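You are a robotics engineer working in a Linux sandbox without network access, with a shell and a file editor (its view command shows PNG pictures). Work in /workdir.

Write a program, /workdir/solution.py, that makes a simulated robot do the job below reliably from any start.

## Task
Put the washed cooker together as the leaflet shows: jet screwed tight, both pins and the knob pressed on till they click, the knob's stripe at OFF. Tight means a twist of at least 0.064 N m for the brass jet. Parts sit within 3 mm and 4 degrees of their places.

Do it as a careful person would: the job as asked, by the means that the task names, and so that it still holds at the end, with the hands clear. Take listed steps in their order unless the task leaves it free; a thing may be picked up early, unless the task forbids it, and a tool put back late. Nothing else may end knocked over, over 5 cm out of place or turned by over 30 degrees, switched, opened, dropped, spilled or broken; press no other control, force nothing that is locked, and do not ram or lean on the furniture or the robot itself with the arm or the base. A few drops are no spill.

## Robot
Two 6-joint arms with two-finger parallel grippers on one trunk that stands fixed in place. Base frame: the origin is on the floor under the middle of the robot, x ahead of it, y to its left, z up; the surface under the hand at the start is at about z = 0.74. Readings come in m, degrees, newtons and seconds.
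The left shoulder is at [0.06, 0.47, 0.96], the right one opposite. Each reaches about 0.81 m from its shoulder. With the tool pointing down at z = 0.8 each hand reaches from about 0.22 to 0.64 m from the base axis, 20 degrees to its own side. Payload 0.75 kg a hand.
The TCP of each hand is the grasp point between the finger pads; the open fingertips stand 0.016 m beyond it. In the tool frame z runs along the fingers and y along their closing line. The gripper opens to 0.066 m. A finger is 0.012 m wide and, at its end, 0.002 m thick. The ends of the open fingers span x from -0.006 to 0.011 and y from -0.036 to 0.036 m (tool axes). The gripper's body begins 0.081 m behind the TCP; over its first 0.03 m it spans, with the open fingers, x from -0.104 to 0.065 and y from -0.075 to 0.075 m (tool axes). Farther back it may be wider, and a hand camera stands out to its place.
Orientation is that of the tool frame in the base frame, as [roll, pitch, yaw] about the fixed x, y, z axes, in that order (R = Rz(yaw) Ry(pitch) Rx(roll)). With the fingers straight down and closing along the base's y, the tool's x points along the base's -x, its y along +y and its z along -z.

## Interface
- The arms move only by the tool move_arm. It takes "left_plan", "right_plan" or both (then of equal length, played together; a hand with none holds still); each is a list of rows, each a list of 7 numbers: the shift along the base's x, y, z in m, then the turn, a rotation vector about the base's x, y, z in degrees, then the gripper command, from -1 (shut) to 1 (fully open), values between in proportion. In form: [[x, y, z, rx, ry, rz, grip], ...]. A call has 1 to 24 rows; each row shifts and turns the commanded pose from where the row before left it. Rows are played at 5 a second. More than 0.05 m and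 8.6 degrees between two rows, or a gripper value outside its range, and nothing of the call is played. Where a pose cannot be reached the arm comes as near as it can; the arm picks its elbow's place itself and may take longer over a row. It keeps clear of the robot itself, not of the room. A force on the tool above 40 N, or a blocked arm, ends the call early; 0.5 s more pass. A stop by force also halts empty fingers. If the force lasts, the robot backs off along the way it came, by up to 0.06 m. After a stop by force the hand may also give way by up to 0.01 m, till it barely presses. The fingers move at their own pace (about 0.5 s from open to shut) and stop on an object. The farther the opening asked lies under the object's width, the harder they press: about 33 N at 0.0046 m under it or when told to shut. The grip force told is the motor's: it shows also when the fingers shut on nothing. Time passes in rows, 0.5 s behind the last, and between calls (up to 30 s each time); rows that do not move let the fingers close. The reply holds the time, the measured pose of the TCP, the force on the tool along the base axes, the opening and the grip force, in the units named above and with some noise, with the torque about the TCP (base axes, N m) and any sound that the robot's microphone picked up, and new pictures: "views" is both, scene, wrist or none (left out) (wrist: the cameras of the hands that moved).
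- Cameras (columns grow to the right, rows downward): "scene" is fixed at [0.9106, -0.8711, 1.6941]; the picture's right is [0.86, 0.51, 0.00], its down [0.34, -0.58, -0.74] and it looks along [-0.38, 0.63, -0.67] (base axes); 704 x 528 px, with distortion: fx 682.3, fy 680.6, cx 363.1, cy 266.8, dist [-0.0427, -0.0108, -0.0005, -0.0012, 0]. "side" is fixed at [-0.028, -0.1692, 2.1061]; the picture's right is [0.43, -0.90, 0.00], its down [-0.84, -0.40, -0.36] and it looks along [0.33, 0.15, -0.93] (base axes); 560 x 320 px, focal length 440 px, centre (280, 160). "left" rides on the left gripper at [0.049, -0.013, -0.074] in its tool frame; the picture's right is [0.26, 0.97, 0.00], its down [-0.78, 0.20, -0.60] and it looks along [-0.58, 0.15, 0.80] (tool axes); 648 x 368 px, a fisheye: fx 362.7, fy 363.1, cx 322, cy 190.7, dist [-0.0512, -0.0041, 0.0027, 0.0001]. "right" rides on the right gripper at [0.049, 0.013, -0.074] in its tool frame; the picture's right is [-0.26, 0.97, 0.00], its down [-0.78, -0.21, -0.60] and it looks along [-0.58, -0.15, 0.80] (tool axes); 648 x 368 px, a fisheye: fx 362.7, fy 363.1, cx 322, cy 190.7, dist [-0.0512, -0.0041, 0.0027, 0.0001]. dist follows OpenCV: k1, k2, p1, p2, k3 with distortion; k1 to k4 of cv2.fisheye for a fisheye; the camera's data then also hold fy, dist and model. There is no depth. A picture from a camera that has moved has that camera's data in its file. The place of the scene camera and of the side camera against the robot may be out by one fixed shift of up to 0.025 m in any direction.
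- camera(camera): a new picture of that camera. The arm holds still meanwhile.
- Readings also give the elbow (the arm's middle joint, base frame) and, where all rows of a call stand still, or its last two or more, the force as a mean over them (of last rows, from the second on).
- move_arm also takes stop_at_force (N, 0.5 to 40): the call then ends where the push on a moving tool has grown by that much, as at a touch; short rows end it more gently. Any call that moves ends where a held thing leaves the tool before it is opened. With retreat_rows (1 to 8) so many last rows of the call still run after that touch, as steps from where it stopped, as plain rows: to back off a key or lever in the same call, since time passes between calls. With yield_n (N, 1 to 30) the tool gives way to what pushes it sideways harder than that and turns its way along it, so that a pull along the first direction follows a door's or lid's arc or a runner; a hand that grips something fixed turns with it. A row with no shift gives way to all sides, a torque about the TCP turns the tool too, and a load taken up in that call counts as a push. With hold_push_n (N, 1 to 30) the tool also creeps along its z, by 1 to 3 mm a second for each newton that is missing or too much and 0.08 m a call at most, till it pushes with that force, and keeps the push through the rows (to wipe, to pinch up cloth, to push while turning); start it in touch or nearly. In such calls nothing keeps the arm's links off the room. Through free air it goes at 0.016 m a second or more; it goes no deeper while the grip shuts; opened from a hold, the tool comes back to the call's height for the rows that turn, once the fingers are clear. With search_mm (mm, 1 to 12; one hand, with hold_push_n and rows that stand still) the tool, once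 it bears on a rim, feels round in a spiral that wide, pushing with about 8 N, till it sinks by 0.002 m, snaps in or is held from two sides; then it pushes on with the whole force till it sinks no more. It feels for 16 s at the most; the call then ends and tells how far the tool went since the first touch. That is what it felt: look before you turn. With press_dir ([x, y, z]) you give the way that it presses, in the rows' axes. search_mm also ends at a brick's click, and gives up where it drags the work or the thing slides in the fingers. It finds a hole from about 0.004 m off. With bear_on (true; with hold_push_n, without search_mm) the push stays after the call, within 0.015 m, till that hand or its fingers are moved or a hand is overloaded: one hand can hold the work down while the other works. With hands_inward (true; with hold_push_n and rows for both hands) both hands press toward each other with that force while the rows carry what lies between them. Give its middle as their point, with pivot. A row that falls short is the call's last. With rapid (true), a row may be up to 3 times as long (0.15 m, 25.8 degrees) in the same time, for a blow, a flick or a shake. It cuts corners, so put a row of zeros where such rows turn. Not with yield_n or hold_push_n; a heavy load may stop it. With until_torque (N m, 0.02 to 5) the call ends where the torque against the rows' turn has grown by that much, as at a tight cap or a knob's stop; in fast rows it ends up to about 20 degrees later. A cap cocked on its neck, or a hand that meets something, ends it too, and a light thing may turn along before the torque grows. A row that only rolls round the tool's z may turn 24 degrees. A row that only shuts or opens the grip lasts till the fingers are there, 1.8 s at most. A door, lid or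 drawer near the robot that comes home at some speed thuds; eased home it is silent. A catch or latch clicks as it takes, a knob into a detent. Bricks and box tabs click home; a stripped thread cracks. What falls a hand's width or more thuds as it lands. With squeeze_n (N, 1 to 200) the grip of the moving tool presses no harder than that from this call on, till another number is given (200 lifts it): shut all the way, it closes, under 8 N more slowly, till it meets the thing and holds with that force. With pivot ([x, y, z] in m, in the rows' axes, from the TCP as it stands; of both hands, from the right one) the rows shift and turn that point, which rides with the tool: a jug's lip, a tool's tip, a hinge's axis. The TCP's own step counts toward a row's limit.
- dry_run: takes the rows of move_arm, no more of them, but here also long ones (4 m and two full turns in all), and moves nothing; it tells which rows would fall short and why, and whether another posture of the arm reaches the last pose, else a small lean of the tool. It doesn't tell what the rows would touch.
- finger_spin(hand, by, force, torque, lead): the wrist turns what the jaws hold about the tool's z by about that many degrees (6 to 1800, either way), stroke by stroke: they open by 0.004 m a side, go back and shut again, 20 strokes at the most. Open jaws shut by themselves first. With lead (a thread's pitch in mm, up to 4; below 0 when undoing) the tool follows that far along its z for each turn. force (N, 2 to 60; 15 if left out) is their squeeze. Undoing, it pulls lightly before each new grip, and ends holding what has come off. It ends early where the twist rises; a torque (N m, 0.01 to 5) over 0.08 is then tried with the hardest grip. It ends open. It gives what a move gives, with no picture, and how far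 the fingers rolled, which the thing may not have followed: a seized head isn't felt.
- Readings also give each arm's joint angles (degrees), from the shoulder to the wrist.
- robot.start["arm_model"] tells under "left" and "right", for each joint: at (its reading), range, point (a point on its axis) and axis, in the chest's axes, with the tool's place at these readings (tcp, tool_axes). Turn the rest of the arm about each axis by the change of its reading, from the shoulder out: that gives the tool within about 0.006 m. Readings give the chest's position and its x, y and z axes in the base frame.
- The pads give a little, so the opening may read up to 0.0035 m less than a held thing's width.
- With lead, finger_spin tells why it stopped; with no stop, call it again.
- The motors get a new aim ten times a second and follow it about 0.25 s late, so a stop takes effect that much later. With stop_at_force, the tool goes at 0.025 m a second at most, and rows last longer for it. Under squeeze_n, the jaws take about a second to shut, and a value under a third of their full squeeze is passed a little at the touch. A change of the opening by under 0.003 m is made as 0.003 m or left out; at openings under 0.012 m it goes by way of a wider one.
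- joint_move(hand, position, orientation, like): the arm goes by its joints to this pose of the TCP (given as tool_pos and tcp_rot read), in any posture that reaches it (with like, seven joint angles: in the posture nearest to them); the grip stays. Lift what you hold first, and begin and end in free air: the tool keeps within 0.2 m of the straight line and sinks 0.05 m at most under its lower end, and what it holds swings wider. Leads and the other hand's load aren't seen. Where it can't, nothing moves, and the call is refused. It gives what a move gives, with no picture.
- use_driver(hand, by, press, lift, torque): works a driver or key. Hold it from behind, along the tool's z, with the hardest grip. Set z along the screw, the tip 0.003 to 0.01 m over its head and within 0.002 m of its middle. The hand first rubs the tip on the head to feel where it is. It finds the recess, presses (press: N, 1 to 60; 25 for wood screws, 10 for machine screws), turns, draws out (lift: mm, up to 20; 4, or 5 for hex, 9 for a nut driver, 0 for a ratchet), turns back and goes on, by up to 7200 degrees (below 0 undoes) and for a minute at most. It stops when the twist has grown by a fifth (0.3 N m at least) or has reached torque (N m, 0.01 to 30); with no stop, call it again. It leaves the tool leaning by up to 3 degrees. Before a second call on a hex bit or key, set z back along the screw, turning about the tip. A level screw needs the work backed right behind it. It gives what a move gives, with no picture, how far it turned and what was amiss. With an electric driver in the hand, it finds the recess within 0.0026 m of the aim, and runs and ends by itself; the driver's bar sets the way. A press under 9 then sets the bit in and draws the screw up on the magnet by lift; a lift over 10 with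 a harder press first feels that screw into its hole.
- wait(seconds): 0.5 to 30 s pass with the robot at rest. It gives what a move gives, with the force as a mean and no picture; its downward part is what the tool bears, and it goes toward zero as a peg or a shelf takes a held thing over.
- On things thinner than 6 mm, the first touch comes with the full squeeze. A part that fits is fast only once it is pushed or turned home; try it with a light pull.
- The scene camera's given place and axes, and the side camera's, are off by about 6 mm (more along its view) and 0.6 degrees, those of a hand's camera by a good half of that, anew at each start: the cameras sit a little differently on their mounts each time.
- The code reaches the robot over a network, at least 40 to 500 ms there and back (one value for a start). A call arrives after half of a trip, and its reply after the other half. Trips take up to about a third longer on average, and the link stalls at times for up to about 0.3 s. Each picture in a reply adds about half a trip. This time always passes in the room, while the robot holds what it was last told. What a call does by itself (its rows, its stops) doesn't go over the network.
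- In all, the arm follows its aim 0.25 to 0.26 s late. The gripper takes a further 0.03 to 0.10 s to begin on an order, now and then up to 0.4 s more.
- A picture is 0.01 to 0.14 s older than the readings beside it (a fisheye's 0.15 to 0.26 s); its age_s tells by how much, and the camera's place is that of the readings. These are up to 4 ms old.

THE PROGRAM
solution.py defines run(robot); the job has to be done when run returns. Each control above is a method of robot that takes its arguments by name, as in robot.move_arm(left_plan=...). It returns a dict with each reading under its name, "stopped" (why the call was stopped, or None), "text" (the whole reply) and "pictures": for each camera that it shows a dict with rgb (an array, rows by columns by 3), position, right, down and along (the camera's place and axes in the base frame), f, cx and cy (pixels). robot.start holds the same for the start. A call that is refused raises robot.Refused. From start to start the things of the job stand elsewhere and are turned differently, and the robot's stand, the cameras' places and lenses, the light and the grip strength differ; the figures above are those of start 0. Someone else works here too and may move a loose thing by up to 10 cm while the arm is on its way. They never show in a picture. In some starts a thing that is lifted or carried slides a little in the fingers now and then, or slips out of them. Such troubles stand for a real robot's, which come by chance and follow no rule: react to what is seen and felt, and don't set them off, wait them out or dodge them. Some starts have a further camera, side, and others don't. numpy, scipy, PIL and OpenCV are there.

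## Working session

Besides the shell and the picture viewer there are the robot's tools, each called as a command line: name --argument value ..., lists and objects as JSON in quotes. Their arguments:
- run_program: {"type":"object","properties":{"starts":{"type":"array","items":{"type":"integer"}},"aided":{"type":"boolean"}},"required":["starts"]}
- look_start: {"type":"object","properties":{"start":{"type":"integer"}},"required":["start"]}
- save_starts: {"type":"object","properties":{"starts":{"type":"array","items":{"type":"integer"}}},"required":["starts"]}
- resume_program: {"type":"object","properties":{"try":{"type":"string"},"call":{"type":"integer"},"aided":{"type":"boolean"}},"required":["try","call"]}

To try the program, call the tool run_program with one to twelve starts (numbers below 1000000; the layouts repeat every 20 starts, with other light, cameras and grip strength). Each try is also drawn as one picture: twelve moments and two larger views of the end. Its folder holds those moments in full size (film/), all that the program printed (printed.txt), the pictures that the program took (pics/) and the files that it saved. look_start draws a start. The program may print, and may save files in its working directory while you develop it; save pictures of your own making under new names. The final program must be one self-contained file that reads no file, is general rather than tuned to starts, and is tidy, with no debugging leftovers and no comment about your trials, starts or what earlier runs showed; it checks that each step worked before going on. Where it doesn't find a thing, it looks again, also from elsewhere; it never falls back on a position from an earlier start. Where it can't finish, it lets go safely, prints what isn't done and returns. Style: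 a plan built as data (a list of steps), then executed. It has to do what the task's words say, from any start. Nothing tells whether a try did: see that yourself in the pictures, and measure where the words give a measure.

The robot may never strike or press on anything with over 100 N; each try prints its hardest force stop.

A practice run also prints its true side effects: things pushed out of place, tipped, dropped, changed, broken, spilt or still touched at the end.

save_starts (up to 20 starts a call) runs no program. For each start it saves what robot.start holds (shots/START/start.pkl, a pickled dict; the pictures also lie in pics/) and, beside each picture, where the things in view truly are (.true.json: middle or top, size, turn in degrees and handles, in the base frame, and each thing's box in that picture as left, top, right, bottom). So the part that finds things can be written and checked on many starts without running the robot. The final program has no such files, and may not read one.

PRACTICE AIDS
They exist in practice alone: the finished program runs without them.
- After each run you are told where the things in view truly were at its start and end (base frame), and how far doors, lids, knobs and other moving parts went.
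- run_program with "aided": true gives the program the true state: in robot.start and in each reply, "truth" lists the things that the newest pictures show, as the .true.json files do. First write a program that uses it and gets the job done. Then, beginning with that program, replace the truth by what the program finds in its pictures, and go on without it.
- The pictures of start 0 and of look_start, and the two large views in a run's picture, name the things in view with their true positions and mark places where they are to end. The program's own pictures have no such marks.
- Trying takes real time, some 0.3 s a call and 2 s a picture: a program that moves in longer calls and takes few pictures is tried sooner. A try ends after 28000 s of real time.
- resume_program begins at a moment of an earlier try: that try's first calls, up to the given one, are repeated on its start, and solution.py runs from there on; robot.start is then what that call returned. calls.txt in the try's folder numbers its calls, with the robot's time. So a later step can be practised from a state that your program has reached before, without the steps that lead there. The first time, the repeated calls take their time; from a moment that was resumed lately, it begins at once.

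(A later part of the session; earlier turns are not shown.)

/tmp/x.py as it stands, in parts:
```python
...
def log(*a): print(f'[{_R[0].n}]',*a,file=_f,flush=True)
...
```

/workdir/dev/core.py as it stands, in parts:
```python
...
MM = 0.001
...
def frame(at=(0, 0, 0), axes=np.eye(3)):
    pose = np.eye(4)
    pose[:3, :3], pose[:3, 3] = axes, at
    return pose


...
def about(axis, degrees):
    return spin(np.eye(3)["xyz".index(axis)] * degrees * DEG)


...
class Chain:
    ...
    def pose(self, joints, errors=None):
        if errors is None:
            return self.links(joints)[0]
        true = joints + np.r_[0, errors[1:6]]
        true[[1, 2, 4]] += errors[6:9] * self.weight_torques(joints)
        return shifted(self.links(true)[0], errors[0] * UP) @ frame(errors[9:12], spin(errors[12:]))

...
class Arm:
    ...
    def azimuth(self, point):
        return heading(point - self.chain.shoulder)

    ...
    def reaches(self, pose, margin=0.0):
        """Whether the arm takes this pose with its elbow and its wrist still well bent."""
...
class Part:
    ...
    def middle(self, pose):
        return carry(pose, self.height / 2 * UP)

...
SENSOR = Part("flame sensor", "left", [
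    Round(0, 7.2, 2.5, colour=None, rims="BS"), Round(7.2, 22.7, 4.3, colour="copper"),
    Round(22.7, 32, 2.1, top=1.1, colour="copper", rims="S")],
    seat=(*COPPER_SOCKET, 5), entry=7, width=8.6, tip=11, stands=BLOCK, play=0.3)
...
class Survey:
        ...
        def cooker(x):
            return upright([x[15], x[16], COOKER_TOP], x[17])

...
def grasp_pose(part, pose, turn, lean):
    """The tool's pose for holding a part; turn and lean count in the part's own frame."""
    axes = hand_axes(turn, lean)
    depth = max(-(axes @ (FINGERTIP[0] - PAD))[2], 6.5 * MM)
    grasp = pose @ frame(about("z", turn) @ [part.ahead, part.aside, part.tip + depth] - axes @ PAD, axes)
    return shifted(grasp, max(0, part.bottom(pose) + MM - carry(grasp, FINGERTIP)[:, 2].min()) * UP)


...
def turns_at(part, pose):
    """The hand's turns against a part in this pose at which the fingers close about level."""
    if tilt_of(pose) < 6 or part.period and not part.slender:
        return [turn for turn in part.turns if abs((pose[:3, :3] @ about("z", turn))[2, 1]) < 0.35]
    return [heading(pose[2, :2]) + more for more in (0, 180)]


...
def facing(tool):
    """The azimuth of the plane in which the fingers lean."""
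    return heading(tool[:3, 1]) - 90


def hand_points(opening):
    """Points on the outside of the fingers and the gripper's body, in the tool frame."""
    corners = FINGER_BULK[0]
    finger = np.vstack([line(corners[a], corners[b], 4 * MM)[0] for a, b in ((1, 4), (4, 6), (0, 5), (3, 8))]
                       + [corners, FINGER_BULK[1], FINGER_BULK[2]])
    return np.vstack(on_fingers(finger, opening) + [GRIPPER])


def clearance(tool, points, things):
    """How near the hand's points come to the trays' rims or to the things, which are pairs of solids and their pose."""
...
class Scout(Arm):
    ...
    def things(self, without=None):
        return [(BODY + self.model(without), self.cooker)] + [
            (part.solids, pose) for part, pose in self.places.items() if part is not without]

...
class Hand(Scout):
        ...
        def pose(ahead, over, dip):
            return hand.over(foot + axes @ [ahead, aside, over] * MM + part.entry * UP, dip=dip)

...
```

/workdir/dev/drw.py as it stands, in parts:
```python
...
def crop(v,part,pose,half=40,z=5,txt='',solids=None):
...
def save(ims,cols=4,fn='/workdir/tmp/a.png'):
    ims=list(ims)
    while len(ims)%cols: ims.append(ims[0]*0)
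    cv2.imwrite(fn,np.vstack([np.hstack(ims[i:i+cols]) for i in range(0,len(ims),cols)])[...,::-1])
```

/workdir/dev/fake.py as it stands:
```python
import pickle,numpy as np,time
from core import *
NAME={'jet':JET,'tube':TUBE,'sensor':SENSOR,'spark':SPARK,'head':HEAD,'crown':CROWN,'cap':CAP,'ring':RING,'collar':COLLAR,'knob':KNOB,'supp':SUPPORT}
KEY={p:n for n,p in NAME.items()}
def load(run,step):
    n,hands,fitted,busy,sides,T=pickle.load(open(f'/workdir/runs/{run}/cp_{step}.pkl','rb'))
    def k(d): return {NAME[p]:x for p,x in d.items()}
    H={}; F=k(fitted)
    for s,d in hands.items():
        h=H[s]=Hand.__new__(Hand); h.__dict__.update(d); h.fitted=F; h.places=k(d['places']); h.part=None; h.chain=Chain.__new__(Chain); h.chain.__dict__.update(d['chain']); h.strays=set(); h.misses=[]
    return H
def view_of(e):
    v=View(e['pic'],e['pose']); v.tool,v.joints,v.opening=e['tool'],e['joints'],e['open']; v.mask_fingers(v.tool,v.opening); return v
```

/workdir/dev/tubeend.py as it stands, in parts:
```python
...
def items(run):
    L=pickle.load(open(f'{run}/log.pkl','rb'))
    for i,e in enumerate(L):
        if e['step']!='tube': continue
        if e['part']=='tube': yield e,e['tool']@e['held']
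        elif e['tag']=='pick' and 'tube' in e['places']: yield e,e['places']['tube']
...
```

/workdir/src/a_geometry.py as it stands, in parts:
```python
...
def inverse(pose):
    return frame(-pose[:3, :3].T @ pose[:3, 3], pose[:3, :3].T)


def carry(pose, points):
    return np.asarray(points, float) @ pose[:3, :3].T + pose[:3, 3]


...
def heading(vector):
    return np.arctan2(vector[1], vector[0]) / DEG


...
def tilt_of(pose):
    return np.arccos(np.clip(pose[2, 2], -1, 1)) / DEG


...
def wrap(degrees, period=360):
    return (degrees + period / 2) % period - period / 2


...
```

```bash
cd /workdir/runs; awk '/DROP/{f=1} f' 044_start54/log.txt | cut -c1-200 | head -70
```

```text
[114]   DROP sensor 0.75 [452.2 -59.2 842. ]
[114]   RECOVER  dropped 
[117]   again sensor 1
[117]   truth {'centre': [0.472, -0.071, 0.821], 'yaw': 58.0, 'tilt': 112, 'foot_top_z': [0.809, 0.832]}
[123]     examine 2 0.60 0.65 at [463.  -72.3 812.9] tilt 90 141
[129]     examine 2 0.48 0.52 at [460.9 -67.9 817.7] tilt 91 136
[129]   found left [472.4 -79.1 817.9] T-err [ 8.7 -5.9  8.9] Ttilt 112 looks 4
[129]   leg 92 left seat (-48,) 2s
[129]   pick lean -48 skew 0 azimuth -44 radial -53 facing -179 radial -54
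[132]   settle 2 [-0.2 -0.1 -0.9  0.4  0.1  0.1]
[137]   sink [ 1.5 -2.4  3.6 -0.2 -0.3  0.4] F [1.3, -1.8, 3.0] 28/0.49 59/0.49
[137]   RECOVER  the fingers met something beside the flame sensor 
[140]   again sensor 2
[140]   truth {'centre': [0.472, -0.071, 0.821], 'yaw': 58.0, 'tilt': 112, 'foot_top_z': [0.809, 0.832]}
[146]     examine 2 0.46 0.47 at [455.8 -63.5 823.3] tilt 90 128
[146]   found left [465.6 -76.1 823.2] T-err [ 1.9 -2.9 14.2] Ttilt 112 looks 2
[146]   leg 122 left seat (-48,) 9s
[146]   pick lean -48 skew 35 azimuth -52 radial -53 facing -179 radial -54
[149]   settle 2 [-0.4 -0.1 -0.5 -0.2  0.2 -0.1]
[154]   sink [ 0.2 -1.   2.2 -0.5 -0.   0. ] F [2.5, -2.3, 3.2] 35/0.49 67/0.43
[159]     push 2.0 [18.1 12.7 20.2] rot [ 0.3 -0.1 -0.5] F [-0.1, 0.9, -3.5] T-seat [20.5 -6.2  7.5] yaw 178 Ttilt 108
[162]   held [-0.6 -0.5 -2.1  0.   8.6 -0.1] 9/0.16 7/0.11 9/0.15 21 open 4.0 T-err [-0.8 -0.6 14.5] Ttilt 108
[166]   held [ 4.1  1.6  1.3 -0.  15.7 -0.2] 27/0.30 28/0.31 29/0.34 21 open 4.0 T-err [ 0.5 -0.6 19.7] Ttilt 173
[166]   see_cooker True [ 0.6 -0.4  0.   0.   0.   0.2] 234/0.84
[166]   RECOVER  the left arm cannot reach [ 0.4 -0.1  0.9] 
[168]   again sensor 3
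[168]   RECOVER  the left arm cannot reach [ 0.4 -0.1  0.9] 
[180]   sink [ 0.6 -0.8  0.7 -0.2  0.1 -0.4] F [-3.6, 9.0, 4.3] T-seat [ 21.5 -10.2   1.5] yaw 157 Ttilt 83
[180]   before let go [17.2 10.8  8.6] push 0.0
[183]   left T-seat [ 21.5 -10.2   1.5] yaw 157 Ttilt 83 -> T-seat [ 24.5 -10.2  -2.5] yaw 163 Ttilt 90
[183]   again sensor 4
[183]   truth {'centre': [0.485, -0.069, 0.818], 'yaw': 74.0, 'tilt': 90, 'foot_top_z': [0.812, 0.825]}
[189]     examine 2 0.69 0.81 at [476.9 -71.2 817.8] tilt 88 -17
[195]     examine 2 0.68 0.78 at [477.1 -71.4 817.8] tilt 88 -17
[195]   found left [461.8 -66.7 817.2] T-err [-15.6   5.    5.2] Ttilt 90 looks 4
[195]   RECOVER  the flame sensor is out of reach 
[198]   again sensor 5
[198]   truth {'centre': [0.485, -0.069, 0.818], 'yaw': 74.0, 'tilt': 90, 'foot_top_z': [0.812, 0.825]}
[204]     examine 2 0.69 0.80 at [477.2 -71.3 818. ] tilt 88 -17
[204]   found left [461.9 -66.5 817.3] T-err [-15.5   5.2   5.3] Ttilt 90 looks 2
[204]   RECOVER  the flame sensor is out of reach 
[209] END 580s
```

```bash
cd /workdir/runs; awk '/DROP/{f=1} f' 044_start55/log.txt | grep -v "push" | cut -c1-200 | head -120
```

```text
[115]   DROP sensor 0.25 [363.3 217.8 848.9]
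[115]   RECOVER  dropped 
[118]   again sensor 1
[118]   truth {'centre': [0.355, 0.298, 0.748], 'yaw': 180.0, 'tilt': 90, 'foot_top_z': [0.743, 0.754]}
[124]     examine 2 0.21 0.69 at [332.3 246.4 787.2] tilt 0 -171
[130]     guesses 0 0.13 [] 1s
[130]     guesses 1 0.13 [([357, 309, 753], 90)] 3s
[136]     examine 2 0.52 0.71 at [357.9 308.2 746.6] tilt 91 -90
[136]   found left [357.8 324.2 746.7] T-err [-0.3 15.3  3.7] Ttilt 90 looks 6
[136]   leg 102 left (array([-135.,    0.,    0.]), 0, 'right') (-60,) 12s
[136]   pick lean -60 skew 0 azimuth 90 radial -26 facing -140 radial -50
[139]   settle 1 [-0.2 -0.1 -1.   0.1 -0.3  0.3]
[144]   sink [ 1.6  0.9  4.5  0.1 -0.8  0.2] F [1.6, 0.3, 11.9] 42/0.77 95/0.64
[144]   RECOVER  the fingers met something beside the flame sensor 
[147]   again sensor 2
[147]   truth {'centre': [0.355, 0.298, 0.748], 'yaw': 180.0, 'tilt': 90, 'foot_top_z': [0.743, 0.754]}
[154]     examine 2 0.50 0.71 at [357.7 308.2 746.7] tilt 90 -90
[154]   found left [357.6 324.2 746.8] T-err [-0.5 15.3  3.8] Ttilt 90 looks 2
[154]   leg 123 left seat (-48,) 11s
[154]   pick lean -48 skew -35 azimuth 90 radial -26 facing 64 radial -50
[159]   settle 3 [-0.3 -0.3 -0.  -0.1 -0.2  0.1]
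[164]   sink [ 0.1  0.9  1.5 -0.1 -0.1  0.2] F [-5.7, 5.0, 8.0] 37/0.66 101/0.62
[171]   held [-3.4 -0.2 -2.6 -0.  -5.  -0.2] 15/0.32 16/0.31 12/0.27 21 open 7.6 T-err [5.7 8.8 7.7] Ttilt 90
[174]   held [ 0.5  0.2  0.5 -0.   0.  -0. ] 51/0.60 42/0.48 36/0.47 21 open 7.6 T-err [0.6 2.3 5. ] Ttilt 5
[174]   see_cooker True [-0.5 -0.1  0.   0.   0.  -0.2] 143/0.74
[179]   RECOVER  something is in the way of the left hand 
[181]   again sensor 3
[184]   held [ -4.9   0.3  -5.1  -0.  -23.    0.1] 35/0.43 49/0.58 50/0.62 21 open 7.6 T-err [3.  6.3 2.2] Ttilt 27
[184]   see_cooker True [ 0.1  0.1  0.   0.   0.  -0. ] 132/0.70
[185]    STOP stopped in row 8 (left hand): the force on the tool passed its limit at 40 N (th
[185]   RECOVER  stopped in row 8 (left hand): the force on the tool passed its limit at 40 N (the readings 
[198]   sink [-0.1  0.7  1.1  0.  -0.4 -0.1] F [-6.6, 4.3, 15.9] T-seat [-64.4 304.8 -72.5] yaw -118 Ttilt 93
[201]   left T-seat [-64.4 304.8 -72.5] yaw -118 Ttilt 93 -> T-seat [-64.4 304.8 -71.5] yaw -128 Ttilt 90
[201]   again sensor 4
[201]   truth {'centre': [0.356, 0.3, 0.748], 'yaw': 144.0, 'tilt': 90, 'foot_top_z': [0.743, 0.754]}
[207]     examine 2 0.62 0.77 at [358.  310.1 747.5] tilt 89 -125
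[207]   found left [367.  323.2 747.1] T-err [ 7.2 11.8  4.1] Ttilt 90 looks 2
[207]   leg 81 left seat (-48,) 4s
[207]   pick lean -48 skew 0 azimuth 55 radial -26 facing 63 radial -50
[210]   settle 2 [-0.5 -0.4  0.3 -0.1 -0.1 -0.1]
[215]   sink [-0.6  0.6  0.9  0.  -0.2  0.1] F [-5.3, 4.2, 5.7] 32/0.66 100/0.70
[222]   held [-0.1  0.3 -0.1  0.  -0.   0. ] 34/0.75 1 open 7.6 T-err [ 7.4 13.2  4.3] Ttilt 90
[225]   held [ 0.1  0.2  0.  -0.1 -0.1 -0.1] 51/0.62 37/0.45 41/0.53 21 open 7.6 T-err [ 0.2  0.7 -0.4] Ttilt 1
[225]   see_cooker True [ 0.1 -0.2  0.   0.   0.   0. ] 145/0.75
[231]   settle 6 [-0.2 -0.3  0.9 -0.1 -0.1  0.1]
[233]   dab at [-0.2  0.   7. ] -> [ 0.3  0.3 -3.3] T-seat [-0.  -0.6  3.5] yaw 165 Ttilt 1
[235]    HEARD snap
[238]   left T-seat [-0.  -0.6  0.5] yaw 164 Ttilt 2 -> T-seat [-0.  -0.6  0.5] yaw 164 Ttilt 2
[248]   inspect [ 0.  -0.4  0.5] [-0.6 -2.1 -0. ] 128/0.77 cooker 252/0.79 294/0. | T-seat [-0.  -0.6  0.5] yaw 164 Ttilt 2
[248] STEP spark 648s
[248]   truth {'centre': [0.333, 0.234, 0.765], 'yaw': 93.0, 'tilt': 0, 'foot_top_z': [0.749, 0.781]}
[251]     examine 1 0.85 0.85 at [337.1 244.8 764.6] tilt 0 114
[251]   found left [337.1 244.8 748.6] T-err [-1.4  0.1 -0.4] Ttilt 0 looks 1
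[251]   leg 4 left seat (0,) 3s
[251]   pick lean 0 skew 0 azimuth -36 radial -39 facing -45 radial -46
[253]   settle 1 [-0.7 -0.4  0.9 -0.2  0.   1. ]
[262]   sink [ 0.7 -0.4  0.7 -0.3 -0.2  0.8] F [1.1, -0.5, 2.5] 64/0.87 111/0.85
[269]   held [-0.1  0.3  0.1  0.1 -0.1  0. ] 58/0.64 27/0.35 50/0.56 21 open 9.0 T-err [-0.9 -0.3 -0.1] Ttilt 0
[272]   DROP spark 0.85 [435.6  83.1 851.7]
[272]   RECOVER  dropped 
[275]   again spark 1
[275]   truth {'centre': [0.407, 0.086, 0.815], 'yaw': -17.0, 'tilt': 90, 'foot_top_z': [0.809, 0.821]}
[281]     examine 2 0.69 0.69 at [416.7  99.3 815. ] tilt 91 76
[287]     examine 2 0.44 0.44 at [435.2  87.9 817.4] tilt 0 -147
[293]     examine 2 0.60 0.60 at [415.9  99.6 815.9] tilt 90 73
[299]     guesses 0 0.13 [([354, -39, 826], 0), ([434, 91, 824], 0), ([471, 219, 765], 0)] 0s
[305]     examine 2 0.45 0.46 at [347.3 -43.7 826.4] tilt 0 -41
[305]   found left [347.3 -43.7 810.4] T-err [ -68.7 -142.2    1.4] Ttilt 90 looks 10
[305]   leg 13 left seat (6,) 2s
[305]   pick lean 6 skew 0 azimuth -48 radial -61 facing -45 radial -46
[308]   settle 2 [ 0.2 -0.7 -0.3  0.3  0.2  0. ]
[316]   sink [ 1.7 -1.1  3.1  0.  -0.2  0.6] F [3.3, -3.2, 2.0] 32/0.43 77/0.40
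[316]   RECOVER  the fingers met something beside the spark pin 
[319]   again spark 2
[319]   truth {'centre': [0.407, 0.086, 0.815], 'yaw': -17.0, 'tilt': 90, 'foot_top_z': [0.809, 0.821]}
[325]     examine 2 0.51 0.58 at [350.7 -48.1 814.3] tilt 0 42
[325]   found left [350.7 -48.2 798.3] T-err [ -65.2 -146.7  -10.7] Ttilt 90 looks 2
[325]   leg 32 left seat (6,) 2s
[325]   pick lean 6 skew 0 azimuth -84 radial -61 facing -45 radial -46
[328]   settle 2 [-0.8 -0.2  0.   0.1  0.2 -0.4]
[337]   sink [ 0.5 -1.   7.8 -0.9 -0.3 -0.7] F [-5.1, 6.4, 7.9] 40/0.55 60/0.55
[337]   RECOVER  the fingers met something beside the spark pin 
[340]   again spark 3
[340]   truth {'centre': [0.408, 0.086, 0.815], 'yaw': -17.0, 'tilt': 90, 'foot_top_z': [0.809, 0.821]}
[346]     examine 2 0.44 0.47 at [354.  -44.4 816.4] tilt 0 11
[346]   found left [354.  -44.4 800.4] T-err [ -62.9 -142.9   -8.6] Ttilt 90 looks 2
[346]   leg 31 left seat (6,) 2s
[346]   pick lean 6 skew 0 azimuth -12 radial -60 facing -45 radial -46
[350]   settle 3 [-0.6 -0.6 -0.5 -0.1  0.1  0.1]
[359]   sink [ 0.4 -0.7  2.9 -0.4 -0.7 -0. ] F [3.4, -8.2, 9.1] 32/0.41 60/0.45
[361]   RECOVER  the fingers missed the spark pin 
[364]   again spark 4
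[364]   truth {'centre': [0.408, 0.087, 0.815], 'yaw': -17.0, 'tilt': 90, 'foot_top_z': [0.809, 0.821]}
[370]     examine 2 0.36 0.37 at [346.9 -43.4 827.3] tilt 0 -170
[376]     guesses 0 0.13 [([316, -39, 825], 0), ([349, -42, 827], 0), ([297, -158, 764], 0)] 0s
[382]     examine 2 0.46 0.48 at [349.3 -47.4 818.5] tilt 0 -151
[388]     examine 2 0.52 0.52 at [355.6 -44.5 815.1] tilt 0 36
[388]   found left [355.6 -44.5 799.1] T-err [ -61.3 -144.    -9.9] Ttilt 90 looks 8
[388]   leg 38 left seat (9,) 2s
[388]   pick lean 9 skew 0 azimuth -120 radial -60 facing -45 radial -46
[391]   settle 2 [-0.3  0.6  0.4  0.1 -0.1  0.1]
[399]   sink [-0.  -0.   2.5  0.3 -0.1 -0.3] F [-8.9, 14.0, 2.1] 34/0.46 57/0.44
[401]   RECOVER  the fingers missed the spark pin 
[404]   again spark 5
[404]   truth {'centre': [0.408, 0.087, 0.815], 'yaw': -17.0, 'tilt': 90, 'foot_top_z': [0.809, 0.821]}
[410]     examine 2 0.41 0.42 at [347.9 -43.7 824.7] tilt 0 56
[410]   found left [347.8 -43.8 808.7] T-err [ -69.1 -143.3   -0.3] Ttilt 90 looks 2
[410]   leg 47 left seat (6,) 2s
[410]   pick lean 6 skew 0 azimuth -48 radial -61 facing -45 radial -46
[412]   settle 1 [ 0.   0.4  0.5  0.  -0.2  0.3]
[413]   RECOVER  the spark pin has been moved 
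[418] END 904s
```

```bash
cd /workdir/runs; awk '/DROP/{f=1} f' 044_start61/log.txt | grep -v "push" | cut -c1-200 | head -50; echo; awk '/DROP collar/{f=1} f' 044_start59/log.txt | grep -E "DROP|truth|again|RECOVER|STEP|leg|inspect" | cut -c1-200 | head -24; grep -E "STEP|RECOVER|inspect|stroke|leg" 044_start72/log.txt | cut -c1-150 | awk 'NR<8||NR>20'
```

```text
[111]   DROP jet 0.75 [519.4  21.5 846.8]
[111]   RECOVER  dropped 
[114]   again jet 1
[120]   inspect [-0.  -1.  -1.3] [-5.6  3.5 35. ] 55/0.28 cooker 288/0.71 306/0. | T-seat [-22.7   4.  -12. ] yaw 104 Ttilt 96
[123]   find_cooker right [-0.1  0.   0.   0.   0.  -0.1]
[129]   inspect [-2.  -1.8 -0.4] [-7.6 11.8 23.2] 56/0.27 cooker 258/0.72 287/0. | T-seat [-22.7   4.  -12. ] yaw 104 Ttilt 96
[132]   find_cooker right [ 0.  -0.1  0.   0.   0.   0.1]
[132]   truth {'centre': [0.492, 0.029, 0.799], 'yaw': 14.0, 'tilt': 96, 'foot_top_z': [0.788, 0.81]}
[138]     examine 2 0.27 0.37 at [506.6  10.5 816.4] tilt 0 -19
[144]     guesses 0 0.13 [([501, 19, 820], 0), ([512, 4, 820], 0)] 1s
[150]     examine 2 0.28 0.35 at [495.2  23.7 816.5] tilt 92 -2
[156]     examine 2 0.29 0.38 at [504.1   6.3 821.2] tilt 0 -30
[156]     guesses 1 0.13 [([499, 20, 818], 94), ([515, 12, 816], 89)] 2s
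[162]     examine 2 0.32 0.37 at [502.1  17.1 813.4] tilt 91 1
[168]     examine 2 0.29 0.37 at [505.9   9.6 818.7] tilt 0 -36
[180]     guesses 0 0.35 [([494, -7, 821], 0), ([430, -308, 755], 0), ([426, -280, 754], 0)] 3s
[186]     examine 2 0.30 0.39 at [495.2   1.4 830.3] tilt 0 -148
[192]     examine 2 0.46 0.46 at [ 433.6 -305.2  755.8] tilt 86 -114
[198]     examine 2 0.39 0.39 at [ 432.  -303.6  759.9] tilt 88 63
[204]     examine 2 0.42 0.42 at [ 433.5 -302.4  759.1] tilt 84 -110
[210]     examine 2 0.39 0.39 at [ 439.  -298.5  762.2] tilt 93 85
[210]     guesses 1 0.35 [([410, -266, 753], 92), ([494, -11, 817], 91), ([443, -296, 750], 90)] 11s
[216]     examine 2 0.40 0.40 at [ 430.  -296.2  767.3] tilt 95 81
[222]     examine 2 0.35 0.37 at [500.3  15.3 815.8] tilt 91 -1
[228]     examine 2 0.38 0.38 at [ 426.5 -316.5  770.8] tilt 99 -134
[231]     guesses 0 0.22 [([500, 17, 820], 0)] 1s
[237]     examine 2 0.28 0.36 at [496.9  23.9 814.1] tilt 87 3
[237]     guesses 1 0.22 [([500, 18, 816], 92)] 2s
[243]     examine 2 0.24 0.33 at [501.   11.3 819.5] tilt 0 -8
[261]     guesses 0 0.35 [([403, -267, 754], 0), ([432, -318, 754], 0), ([413, -327, 754], 0)] 5s
[267]     examine 2 0.46 0.46 at [ 430.2 -299.5  767.8] tilt 91 -93
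[273]     examine 2 0.43 0.43 at [ 443.7 -288.1  745.5] tilt 96 -73
[273]   found right [ 440.8 -278.5  746.5] T-err [ -59.6 -304.2  -41.5] yaw -4 Ttilt 96 looks 47
[273]   leg 143 right (array([ -60. , -100. ,    7.5]), 90, 'right') (-96,) 11s
[273]   pick lean -96 skew 0 azimuth 107 radial 27 facing 90 radial 47
[277]   settle 3 [ 0.   0.5  0.6 -0.1  0.2  0.1]
[278]   RECOVER  the brass jet has been moved 
[281]   again jet 2
[281]   truth {'centre': [0.492, 0.029, 0.799], 'yaw': 14.0, 'tilt': 96, 'foot_top_z': [0.788, 0.81]}
[287]     examine 2 0.37 0.37 at [ 442.8 -304.5  746.9] tilt 95 -103
[293]     guesses 0 0.13 [([420, -325, 754], 0), ([389, -311, 754], 0)] 1s
[299]     examine 2 0.36 0.36 at [ 432.5 -308.   761.4] tilt 0 148
[305]     examine 2 0.41 0.41 at [ 386.3 -280.2  756.8] tilt 86 64
[311]     examine 2 0.38 0.38 at [ 382.9 -300.9  755.4] tilt 86 -84
[311]     guesses 1 0.13 [([426, -316, 751], 91), ([437, -284, 752], 89)] 2s
[317]     examine 2 0.38 0.38 at [ 430.5 -306.3  762.1] tilt 88 63
[324]     examine 2 0.45 0.45 at [ 438.4 -313.4  746.7] tilt 90 -123
[330]     examine 2 0.39 0.39 at [ 444.7 -299.9  744.6] tilt 93 -96
[342]     guesses 0 0.35 [([495, -5, 820], 0), ([423, -274, 754], 0), ([431, -307, 755], 0)] 4s
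[348]     examine 2 0.33 0.41 at [497.3   3.2 827.8] tilt 0 47

[175]   DROP collar 0.5 [375.5 144.6 849.2]
[175]   RECOVER  dropped 
[178]   again collar 1
[178]   truth {'centre': [0.378, 0.144, 0.815], 'yaw': -103.0, 'tilt': 0, 'foot_top_z': [0.81, 0.819]}
[196]   leg 37 left seat (9,) 2s
[233]   inspect [ 0.1 -0.4  0.3] [ 0.   0.5 -0. ] 387/0.86 cooker 278/0.77 239/0. | T-seat [ 1.3 -0.4  0.5] yaw -13 Ttilt 0
[233] STEP knob 570s
[233]   truth {'centre': [0.399, 0.356, 0.756], 'yaw': -91.0, 'tilt': 0, 'foot_top_z': [0.744, 0.769]}
[236]   leg 43 left (array([-135.,    0.,    0.]), 0, 'left') (0,) 3s
[255]   DROP knob 0.4 [376.6 186.9 851.2]
[255]   RECOVER  dropped 
[258]   RECOVER  dropped 
[261]   again knob 1
[261]   truth {'centre': [0.117, 0.196, 0.083], 'yaw': -145.0, 'tilt': 31, 'foot_top_z': [0.061, 0.105]}
[399]   RECOVER  the knob is not to be seen 
[402]   again knob 2
[402]   truth {'centre': [0.117, 0.196, 0.083], 'yaw': -145.0, 'tilt': 31, 'foot_top_z': [0.061, 0.105]}
[510]   RECOVER  the knob is not to be seen 
[513]   again knob 3
[513]   truth {'centre': [0.117, 0.196, 0.083], 'yaw': -145.0, 'tilt': 31, 'foot_top_z': [0.061, 0.105]}
[621]   RECOVER  the knob is not to be seen 
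[624]   again knob 4
[624]   truth {'centre': [0.117, 0.196, 0.083], 'yaw': -145.0, 'tilt': 31, 'foot_top_z': [0.061, 0.105]}
[732]   RECOVER  the knob is not to be seen 
[89] STEP jet 291s
[92]   leg 56 right (array([-135.,    0.,    0.]), 0, 'left') (12,) 6s
[134]   leg 12 left seat (3,) 1s
[169]   inspect [-0.1 -0.1  2.7] [ 0.3  0.8 23.3] 164/0.76 cooker 279/0.81 298/0. | T-seat [ 0.3 -0.4  3. ] yaw 160 Ttilt 0
[169] STEP jetT 446s
[182]   stroke 36 False [13.4 13.4] T [-3  8] turned -72.0 T-seat [ 0.3 -0.4  3. ] yaw 88 Ttilt 0
[185]   stroke 36 False [13.8 13.8] T [-9  6] turned -71.0 T-seat [ 0.3 -0.4  3. ] yaw 17 Ttilt 0
[241]   stroke 36 True [13.8 13.6] T [-10 -14] turned 0.0 T-seat [0.3 0.6 0. ] yaw -164 Ttilt 0
[257]   stroke 36 False [13.7 13.7] T [ 9 14] turned 0.0 T-seat [ 0.3 -0.4  0. ] yaw -164 Ttilt 0
[260]   stroke 36 False [13.8 13.9] T [ 3 15] turned 0.0 T-seat [ 0.3 -0.4  0. ] yaw -164 Ttilt 0
[263]   stroke 36 True [13.8 13.6] T [-11 -17] turned 0.0 T-seat [ 0.3 -0.4  0. ] yaw -164 Ttilt 0
[273]   inspect [-0.6 -0.2  0.1] [ 0.6  2.1 58.2] 158/0.76 cooker 280/0.81 302/0. | T-seat [ 0.3 -0.4  0. ] yaw -164 Ttilt 0
[273] STEP tube 666s
[280]   leg 39 right seat (33,) 3s
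[318]   inspect [ 0.2 -0.1  0.2] [-0.1 -0.4 -0. ] 240/0.77 cooker 253/0.73 257/0. | T-seat [ 0.3 -0.4 -0.1] yaw 153 Ttilt 0
```

```bash
cd /workdir/dev; cat ../src/a_geometry.py | sed -n 1,109p; python3 - <<'EOF'
from fake import *; from drw import *
H=load('044_start54','sensor'); L=pickle.load(open('/workdir/runs/044_start54/log.pkl','rb'))
e=L[-1]; h=H['left']; h.cooker=e['cooker']; pose=e['places']['sensor']; h.places[SENSOR]=pose
print(carry(inverse(h.cooker),SENSOR.middle(pose))*1e3, heading(pose[:3,2]),tilt_of(pose))
for s,hh in H.items():
    p=hh.cooker@inverse(h.cooker)@pose
    for turn in turns_at(SENSOR,p):
        print(s,round(turn),[(lean,int(hh.reaches(g)),round(180-tilt_of(g)),round(wrap(facing(g)-hh.azimuth(p[:3,3]))),round(clearance(g,hand_points(SENSOR.opening),hh.things(SENSOR))*1e3,1)) for lean in range(-135,136,15) for g in [grasp_pose(SENSOR,p,turn,lean)] if tilt_of(g)>114])
ims=[]
for e in [x for x in L if x['tag']=='examine'][-8:]:
    ims.append(crop(view_of(e),SENSOR,pose,half=70,z=3,txt=str(e['n'])))
save(ims,4)
EOF
```

```text
import copy
from collections import Counter, namedtuple
from itertools import product

import cv2
import numpy as np
from scipy.optimize import least_squares
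from scipy.spatial.transform import Rotation

MM = 0.001
DEG = np.pi / 180
UP = np.array([0.0, 0.0, 1.0])


class Setback(Exception):
    """An attempt at a step has failed."""


# ---------------------------------------------------------------- poses (4 x 4)

def frame(at=(0, 0, 0), axes=np.eye(3)):
    pose = np.eye(4)
    pose[:3, :3], pose[:3, 3] = axes, at
    return pose


def spin(rotvec):
    return cv2.Rodrigues(np.asarray(rotvec, float))[0]


def rotvec(axes):
    return Rotation.from_matrix(axes).as_rotvec()


def about(axis, degrees):
    return spin(np.eye(3)["xyz".index(axis)] * degrees * DEG)


def upright(at, yaw=0.0):
    return frame(at, about("z", yaw))


def inverse(pose):
    return frame(-pose[:3, :3].T @ pose[:3, 3], pose[:3, :3].T)


def carry(pose, points):
    return np.asarray(points, float) @ pose[:3, :3].T + pose[:3, 3]


def nudged(pose, twist):
    """The pose shifted by twist[:3] and turned about its own origin by twist[3:]."""
    return frame(pose[:3, 3] + twist[:3], spin(twist[3:]) @ pose[:3, :3])


def shifted(pose, by):
    return frame(pose[:3, 3] + by, pose[:3, :3])


def gap(start, end):
    """The twist that takes one pose to another."""
    return np.r_[end[:3, 3] - start[:3, 3], rotvec(end[:3, :3] @ start[:3, :3].T)]


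def heading(vector):
    return np.arctan2(vector[1], vector[0]) / DEG


def yaw_of(pose):
    return heading(pose[:3, 0])


def tilt_of(pose):
    return np.arccos(np.clip(pose[2, 2], -1, 1)) / DEG


def stands(pose):
    return tilt_of(pose) < 2


def lies(pose):
    return tilt_of(pose) > 60


def wrap(degrees, period=360):
    return (degrees + period / 2) % period - period / 2


def flat(vector):
    return float(np.hypot(vector[0], vector[1]))


def unit(vectors):
    return vectors / (np.linalg.norm(vectors, axis=-1, keepdims=True) + 1e-12)


def squared_up(axes):
    u, _, v = np.linalg.svd(np.array(axes, float))
    return u @ v


def spread(*sigmas):
    """Standard deviations of a pose: three in mm, three in degrees."""
    return np.array(sigmas, float) * ([MM] * 3 + [DEG] * 3)


def hinged(pose, point, shift_axes, turn_axes):
    """The six twists of a pose that shift it along some axes and turn it about others through a point."""
    return np.block([[shift_axes, np.cross(turn_axes.T, pose[:3, 3] - point).T], [np.zeros((3, 3)), turn_axes]])Traceback (most recent call last):
  File "<stdin>", line 3, in <module>
KeyError: 'sensor'
```

View /workdir/tmp/a.png

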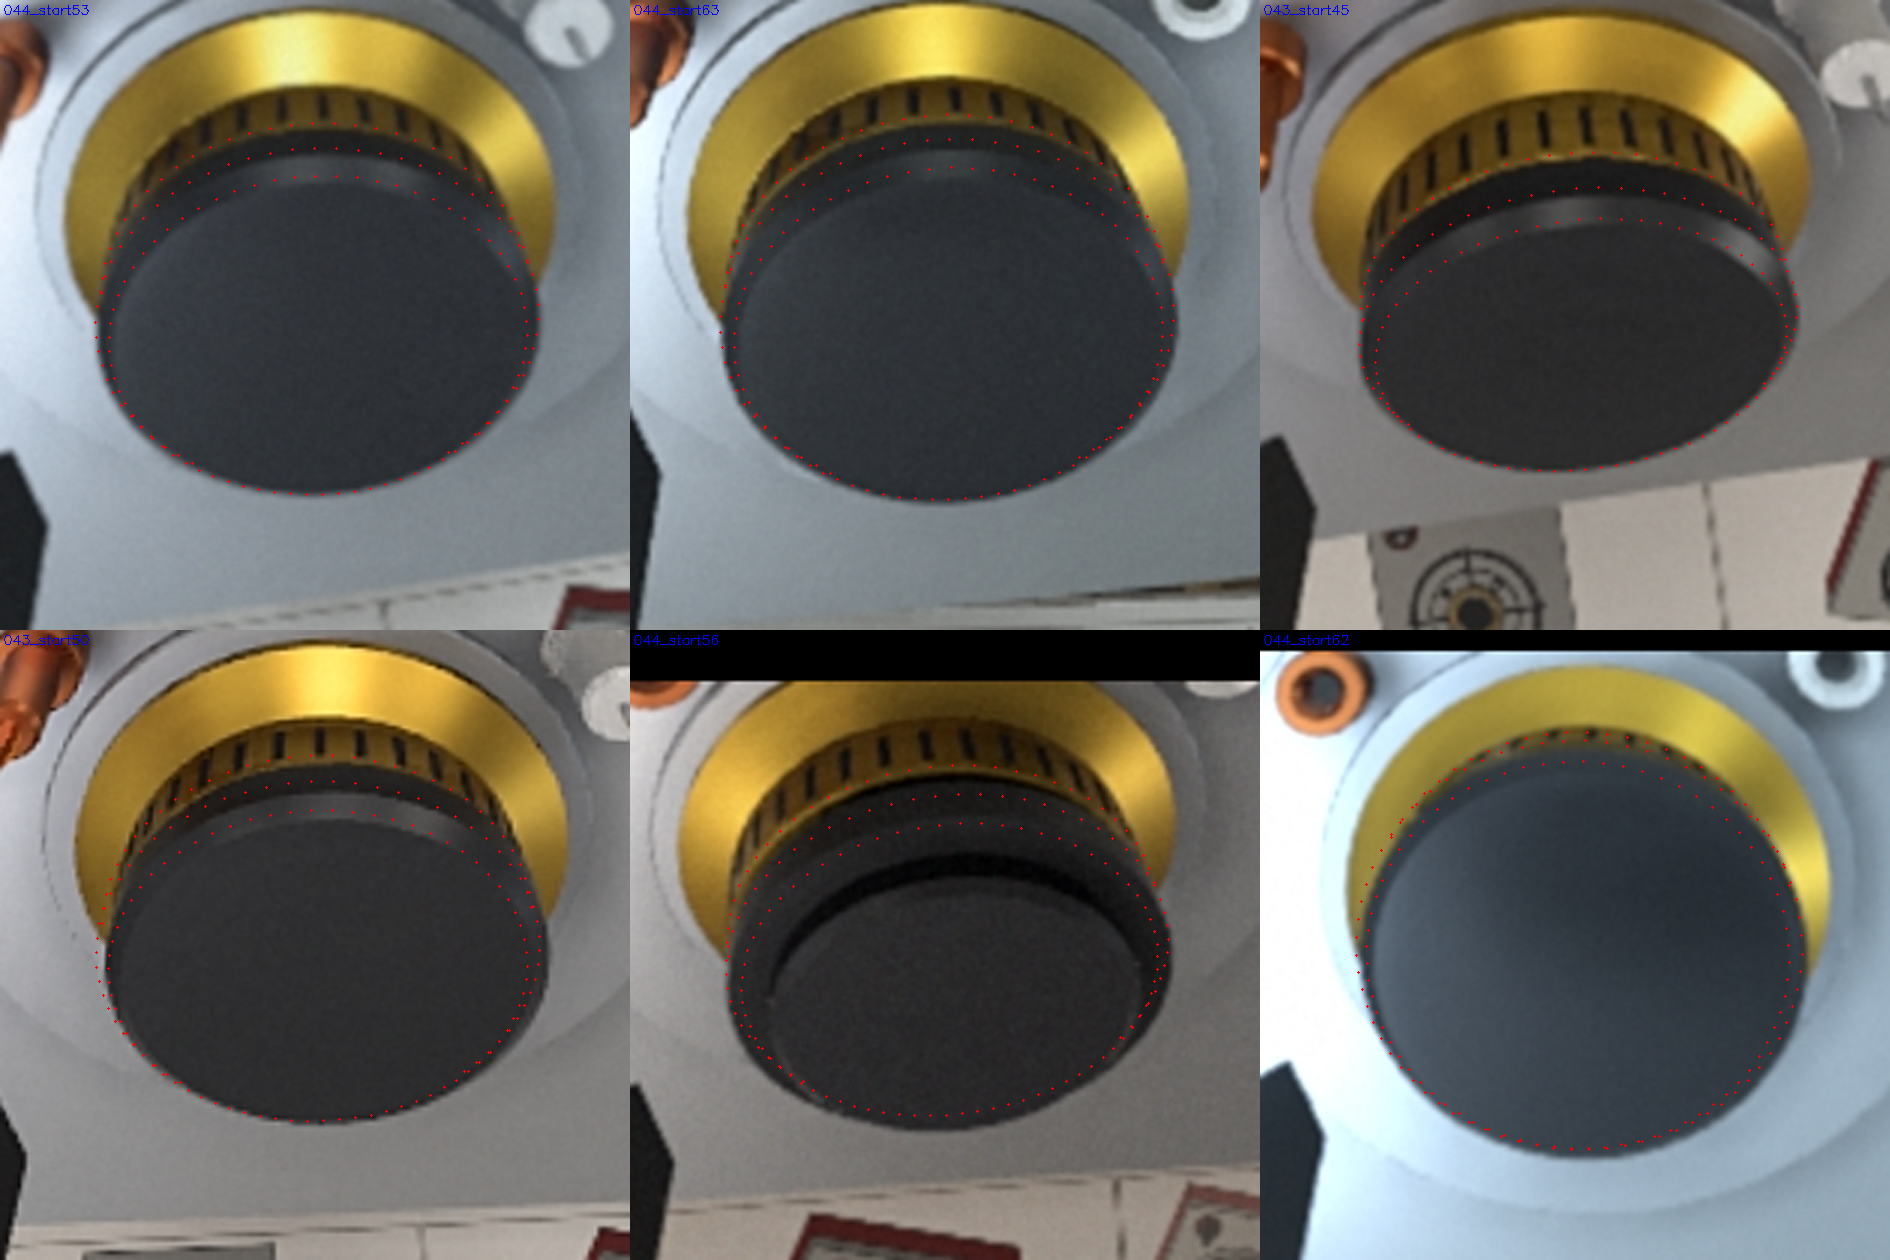

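```bash
cd /workdir/dev; python3 - <<'EOF'
from fake import *; from drw import *
H=load('044_start54','sensor'); L=pickle.load(open('/workdir/runs/044_start54/log.pkl','rb'))
e=L[-1]; h=H['left']; h.cooker=e['cooker']; pose=frame(np.array([461.9,-66.5,817.3])*MM,about('z',-17)@about('y',88)); h.places[SENSOR]=pose
print(carry(inverse(h.cooker),SENSOR.middle(pose))*1e3, heading(pose[:3,2]),tilt_of(pose))
for s,hh in H.items():
    p=hh.cooker@inverse(h.cooker)@pose
    for turn in turns_at(SENSOR,p):
        print(s,round(turn),[(lean,int(hh.reaches(g)),round(180-tilt_of(g)),round(wrap(facing(g)-hh.azimuth(p[:3,3]))),round(clearance(g,hand_points(SENSOR.opening),hh.things(SENSOR))*1e3,1)) for lean in range(-135,136,15) for g in [grasp_pose(SENSOR,p,turn,lean)] if tilt_of(g)>114])
ims=[]
for e in [x for x in L if x['tag']=='examine'][-8:]:
    ims.append(crop(view_of(e),SENSOR,pose,half=70,z=3,txt=str(e['n'])))
save(ims,4)
EOF
```

```text
[-12.75559616 -46.70524951   8.35839195] -17.0 88.0
right 180 [(-135, 1, 47, 119, np.float64(0.4)), (-120, 1, 32, 119, np.float64(0.9)), (-105, 1, 17, 119, np.float64(0.9)), (-90, 1, 2, 119, np.float64(0.9)), (-75, 0, 13, 119, np.float64(0.9)), (-60, 0, 28, 119, np.float64(0.9)), (-45, 0, 43, 119, np.float64(0.9)), (-30, 0, 58, 119, np.float64(0.9))]
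right 360 [(30, 0, 58, -61, np.float64(-7.2)), (45, 0, 43, -61, np.float64(0.9)), (60, 0, 28, -61, np.float64(0.9)), (75, 0, 13, -61, np.float64(0.9)), (90, 0, 2, -61, np.float64(0.9)), (105, 1, 17, -61, np.float64(0.9)), (120, 1, 32, -61, np.float64(0.9)), (135, 1, 47, -61, np.float64(0.9))]
left 180 [(-135, 1, 47, -144, np.float64(0.4)), (-120, 0, 32, -144, np.float64(0.9)), (-105, 0, 17, -144, np.float64(0.9)), (-90, 0, 2, -144, np.float64(0.9)), (-75, 0, 13, -144, np.float64(0.9)), (-60, 0, 28, -144, np.float64(0.9)), (-45, 0, 43, -144, np.float64(0.9)), (-30, 0, 58, -144, np.float64(0.9))]
left 360 [(30, 0, 58, 36, np.float64(-7.2)), (45, 0, 43, 36, np.float64(0.9)), (60, 0, 28, 36, np.float64(0.9)), (75, 0, 13, 36, np.float64(0.9)), (90, 0, 2, 36, np.float64(0.9)), (105, 0, 17, 36, np.float64(0.9)), (120, 0, 32, 36, np.float64(0.9)), (135, 1, 47, 36, np.float64(0.9))]
```

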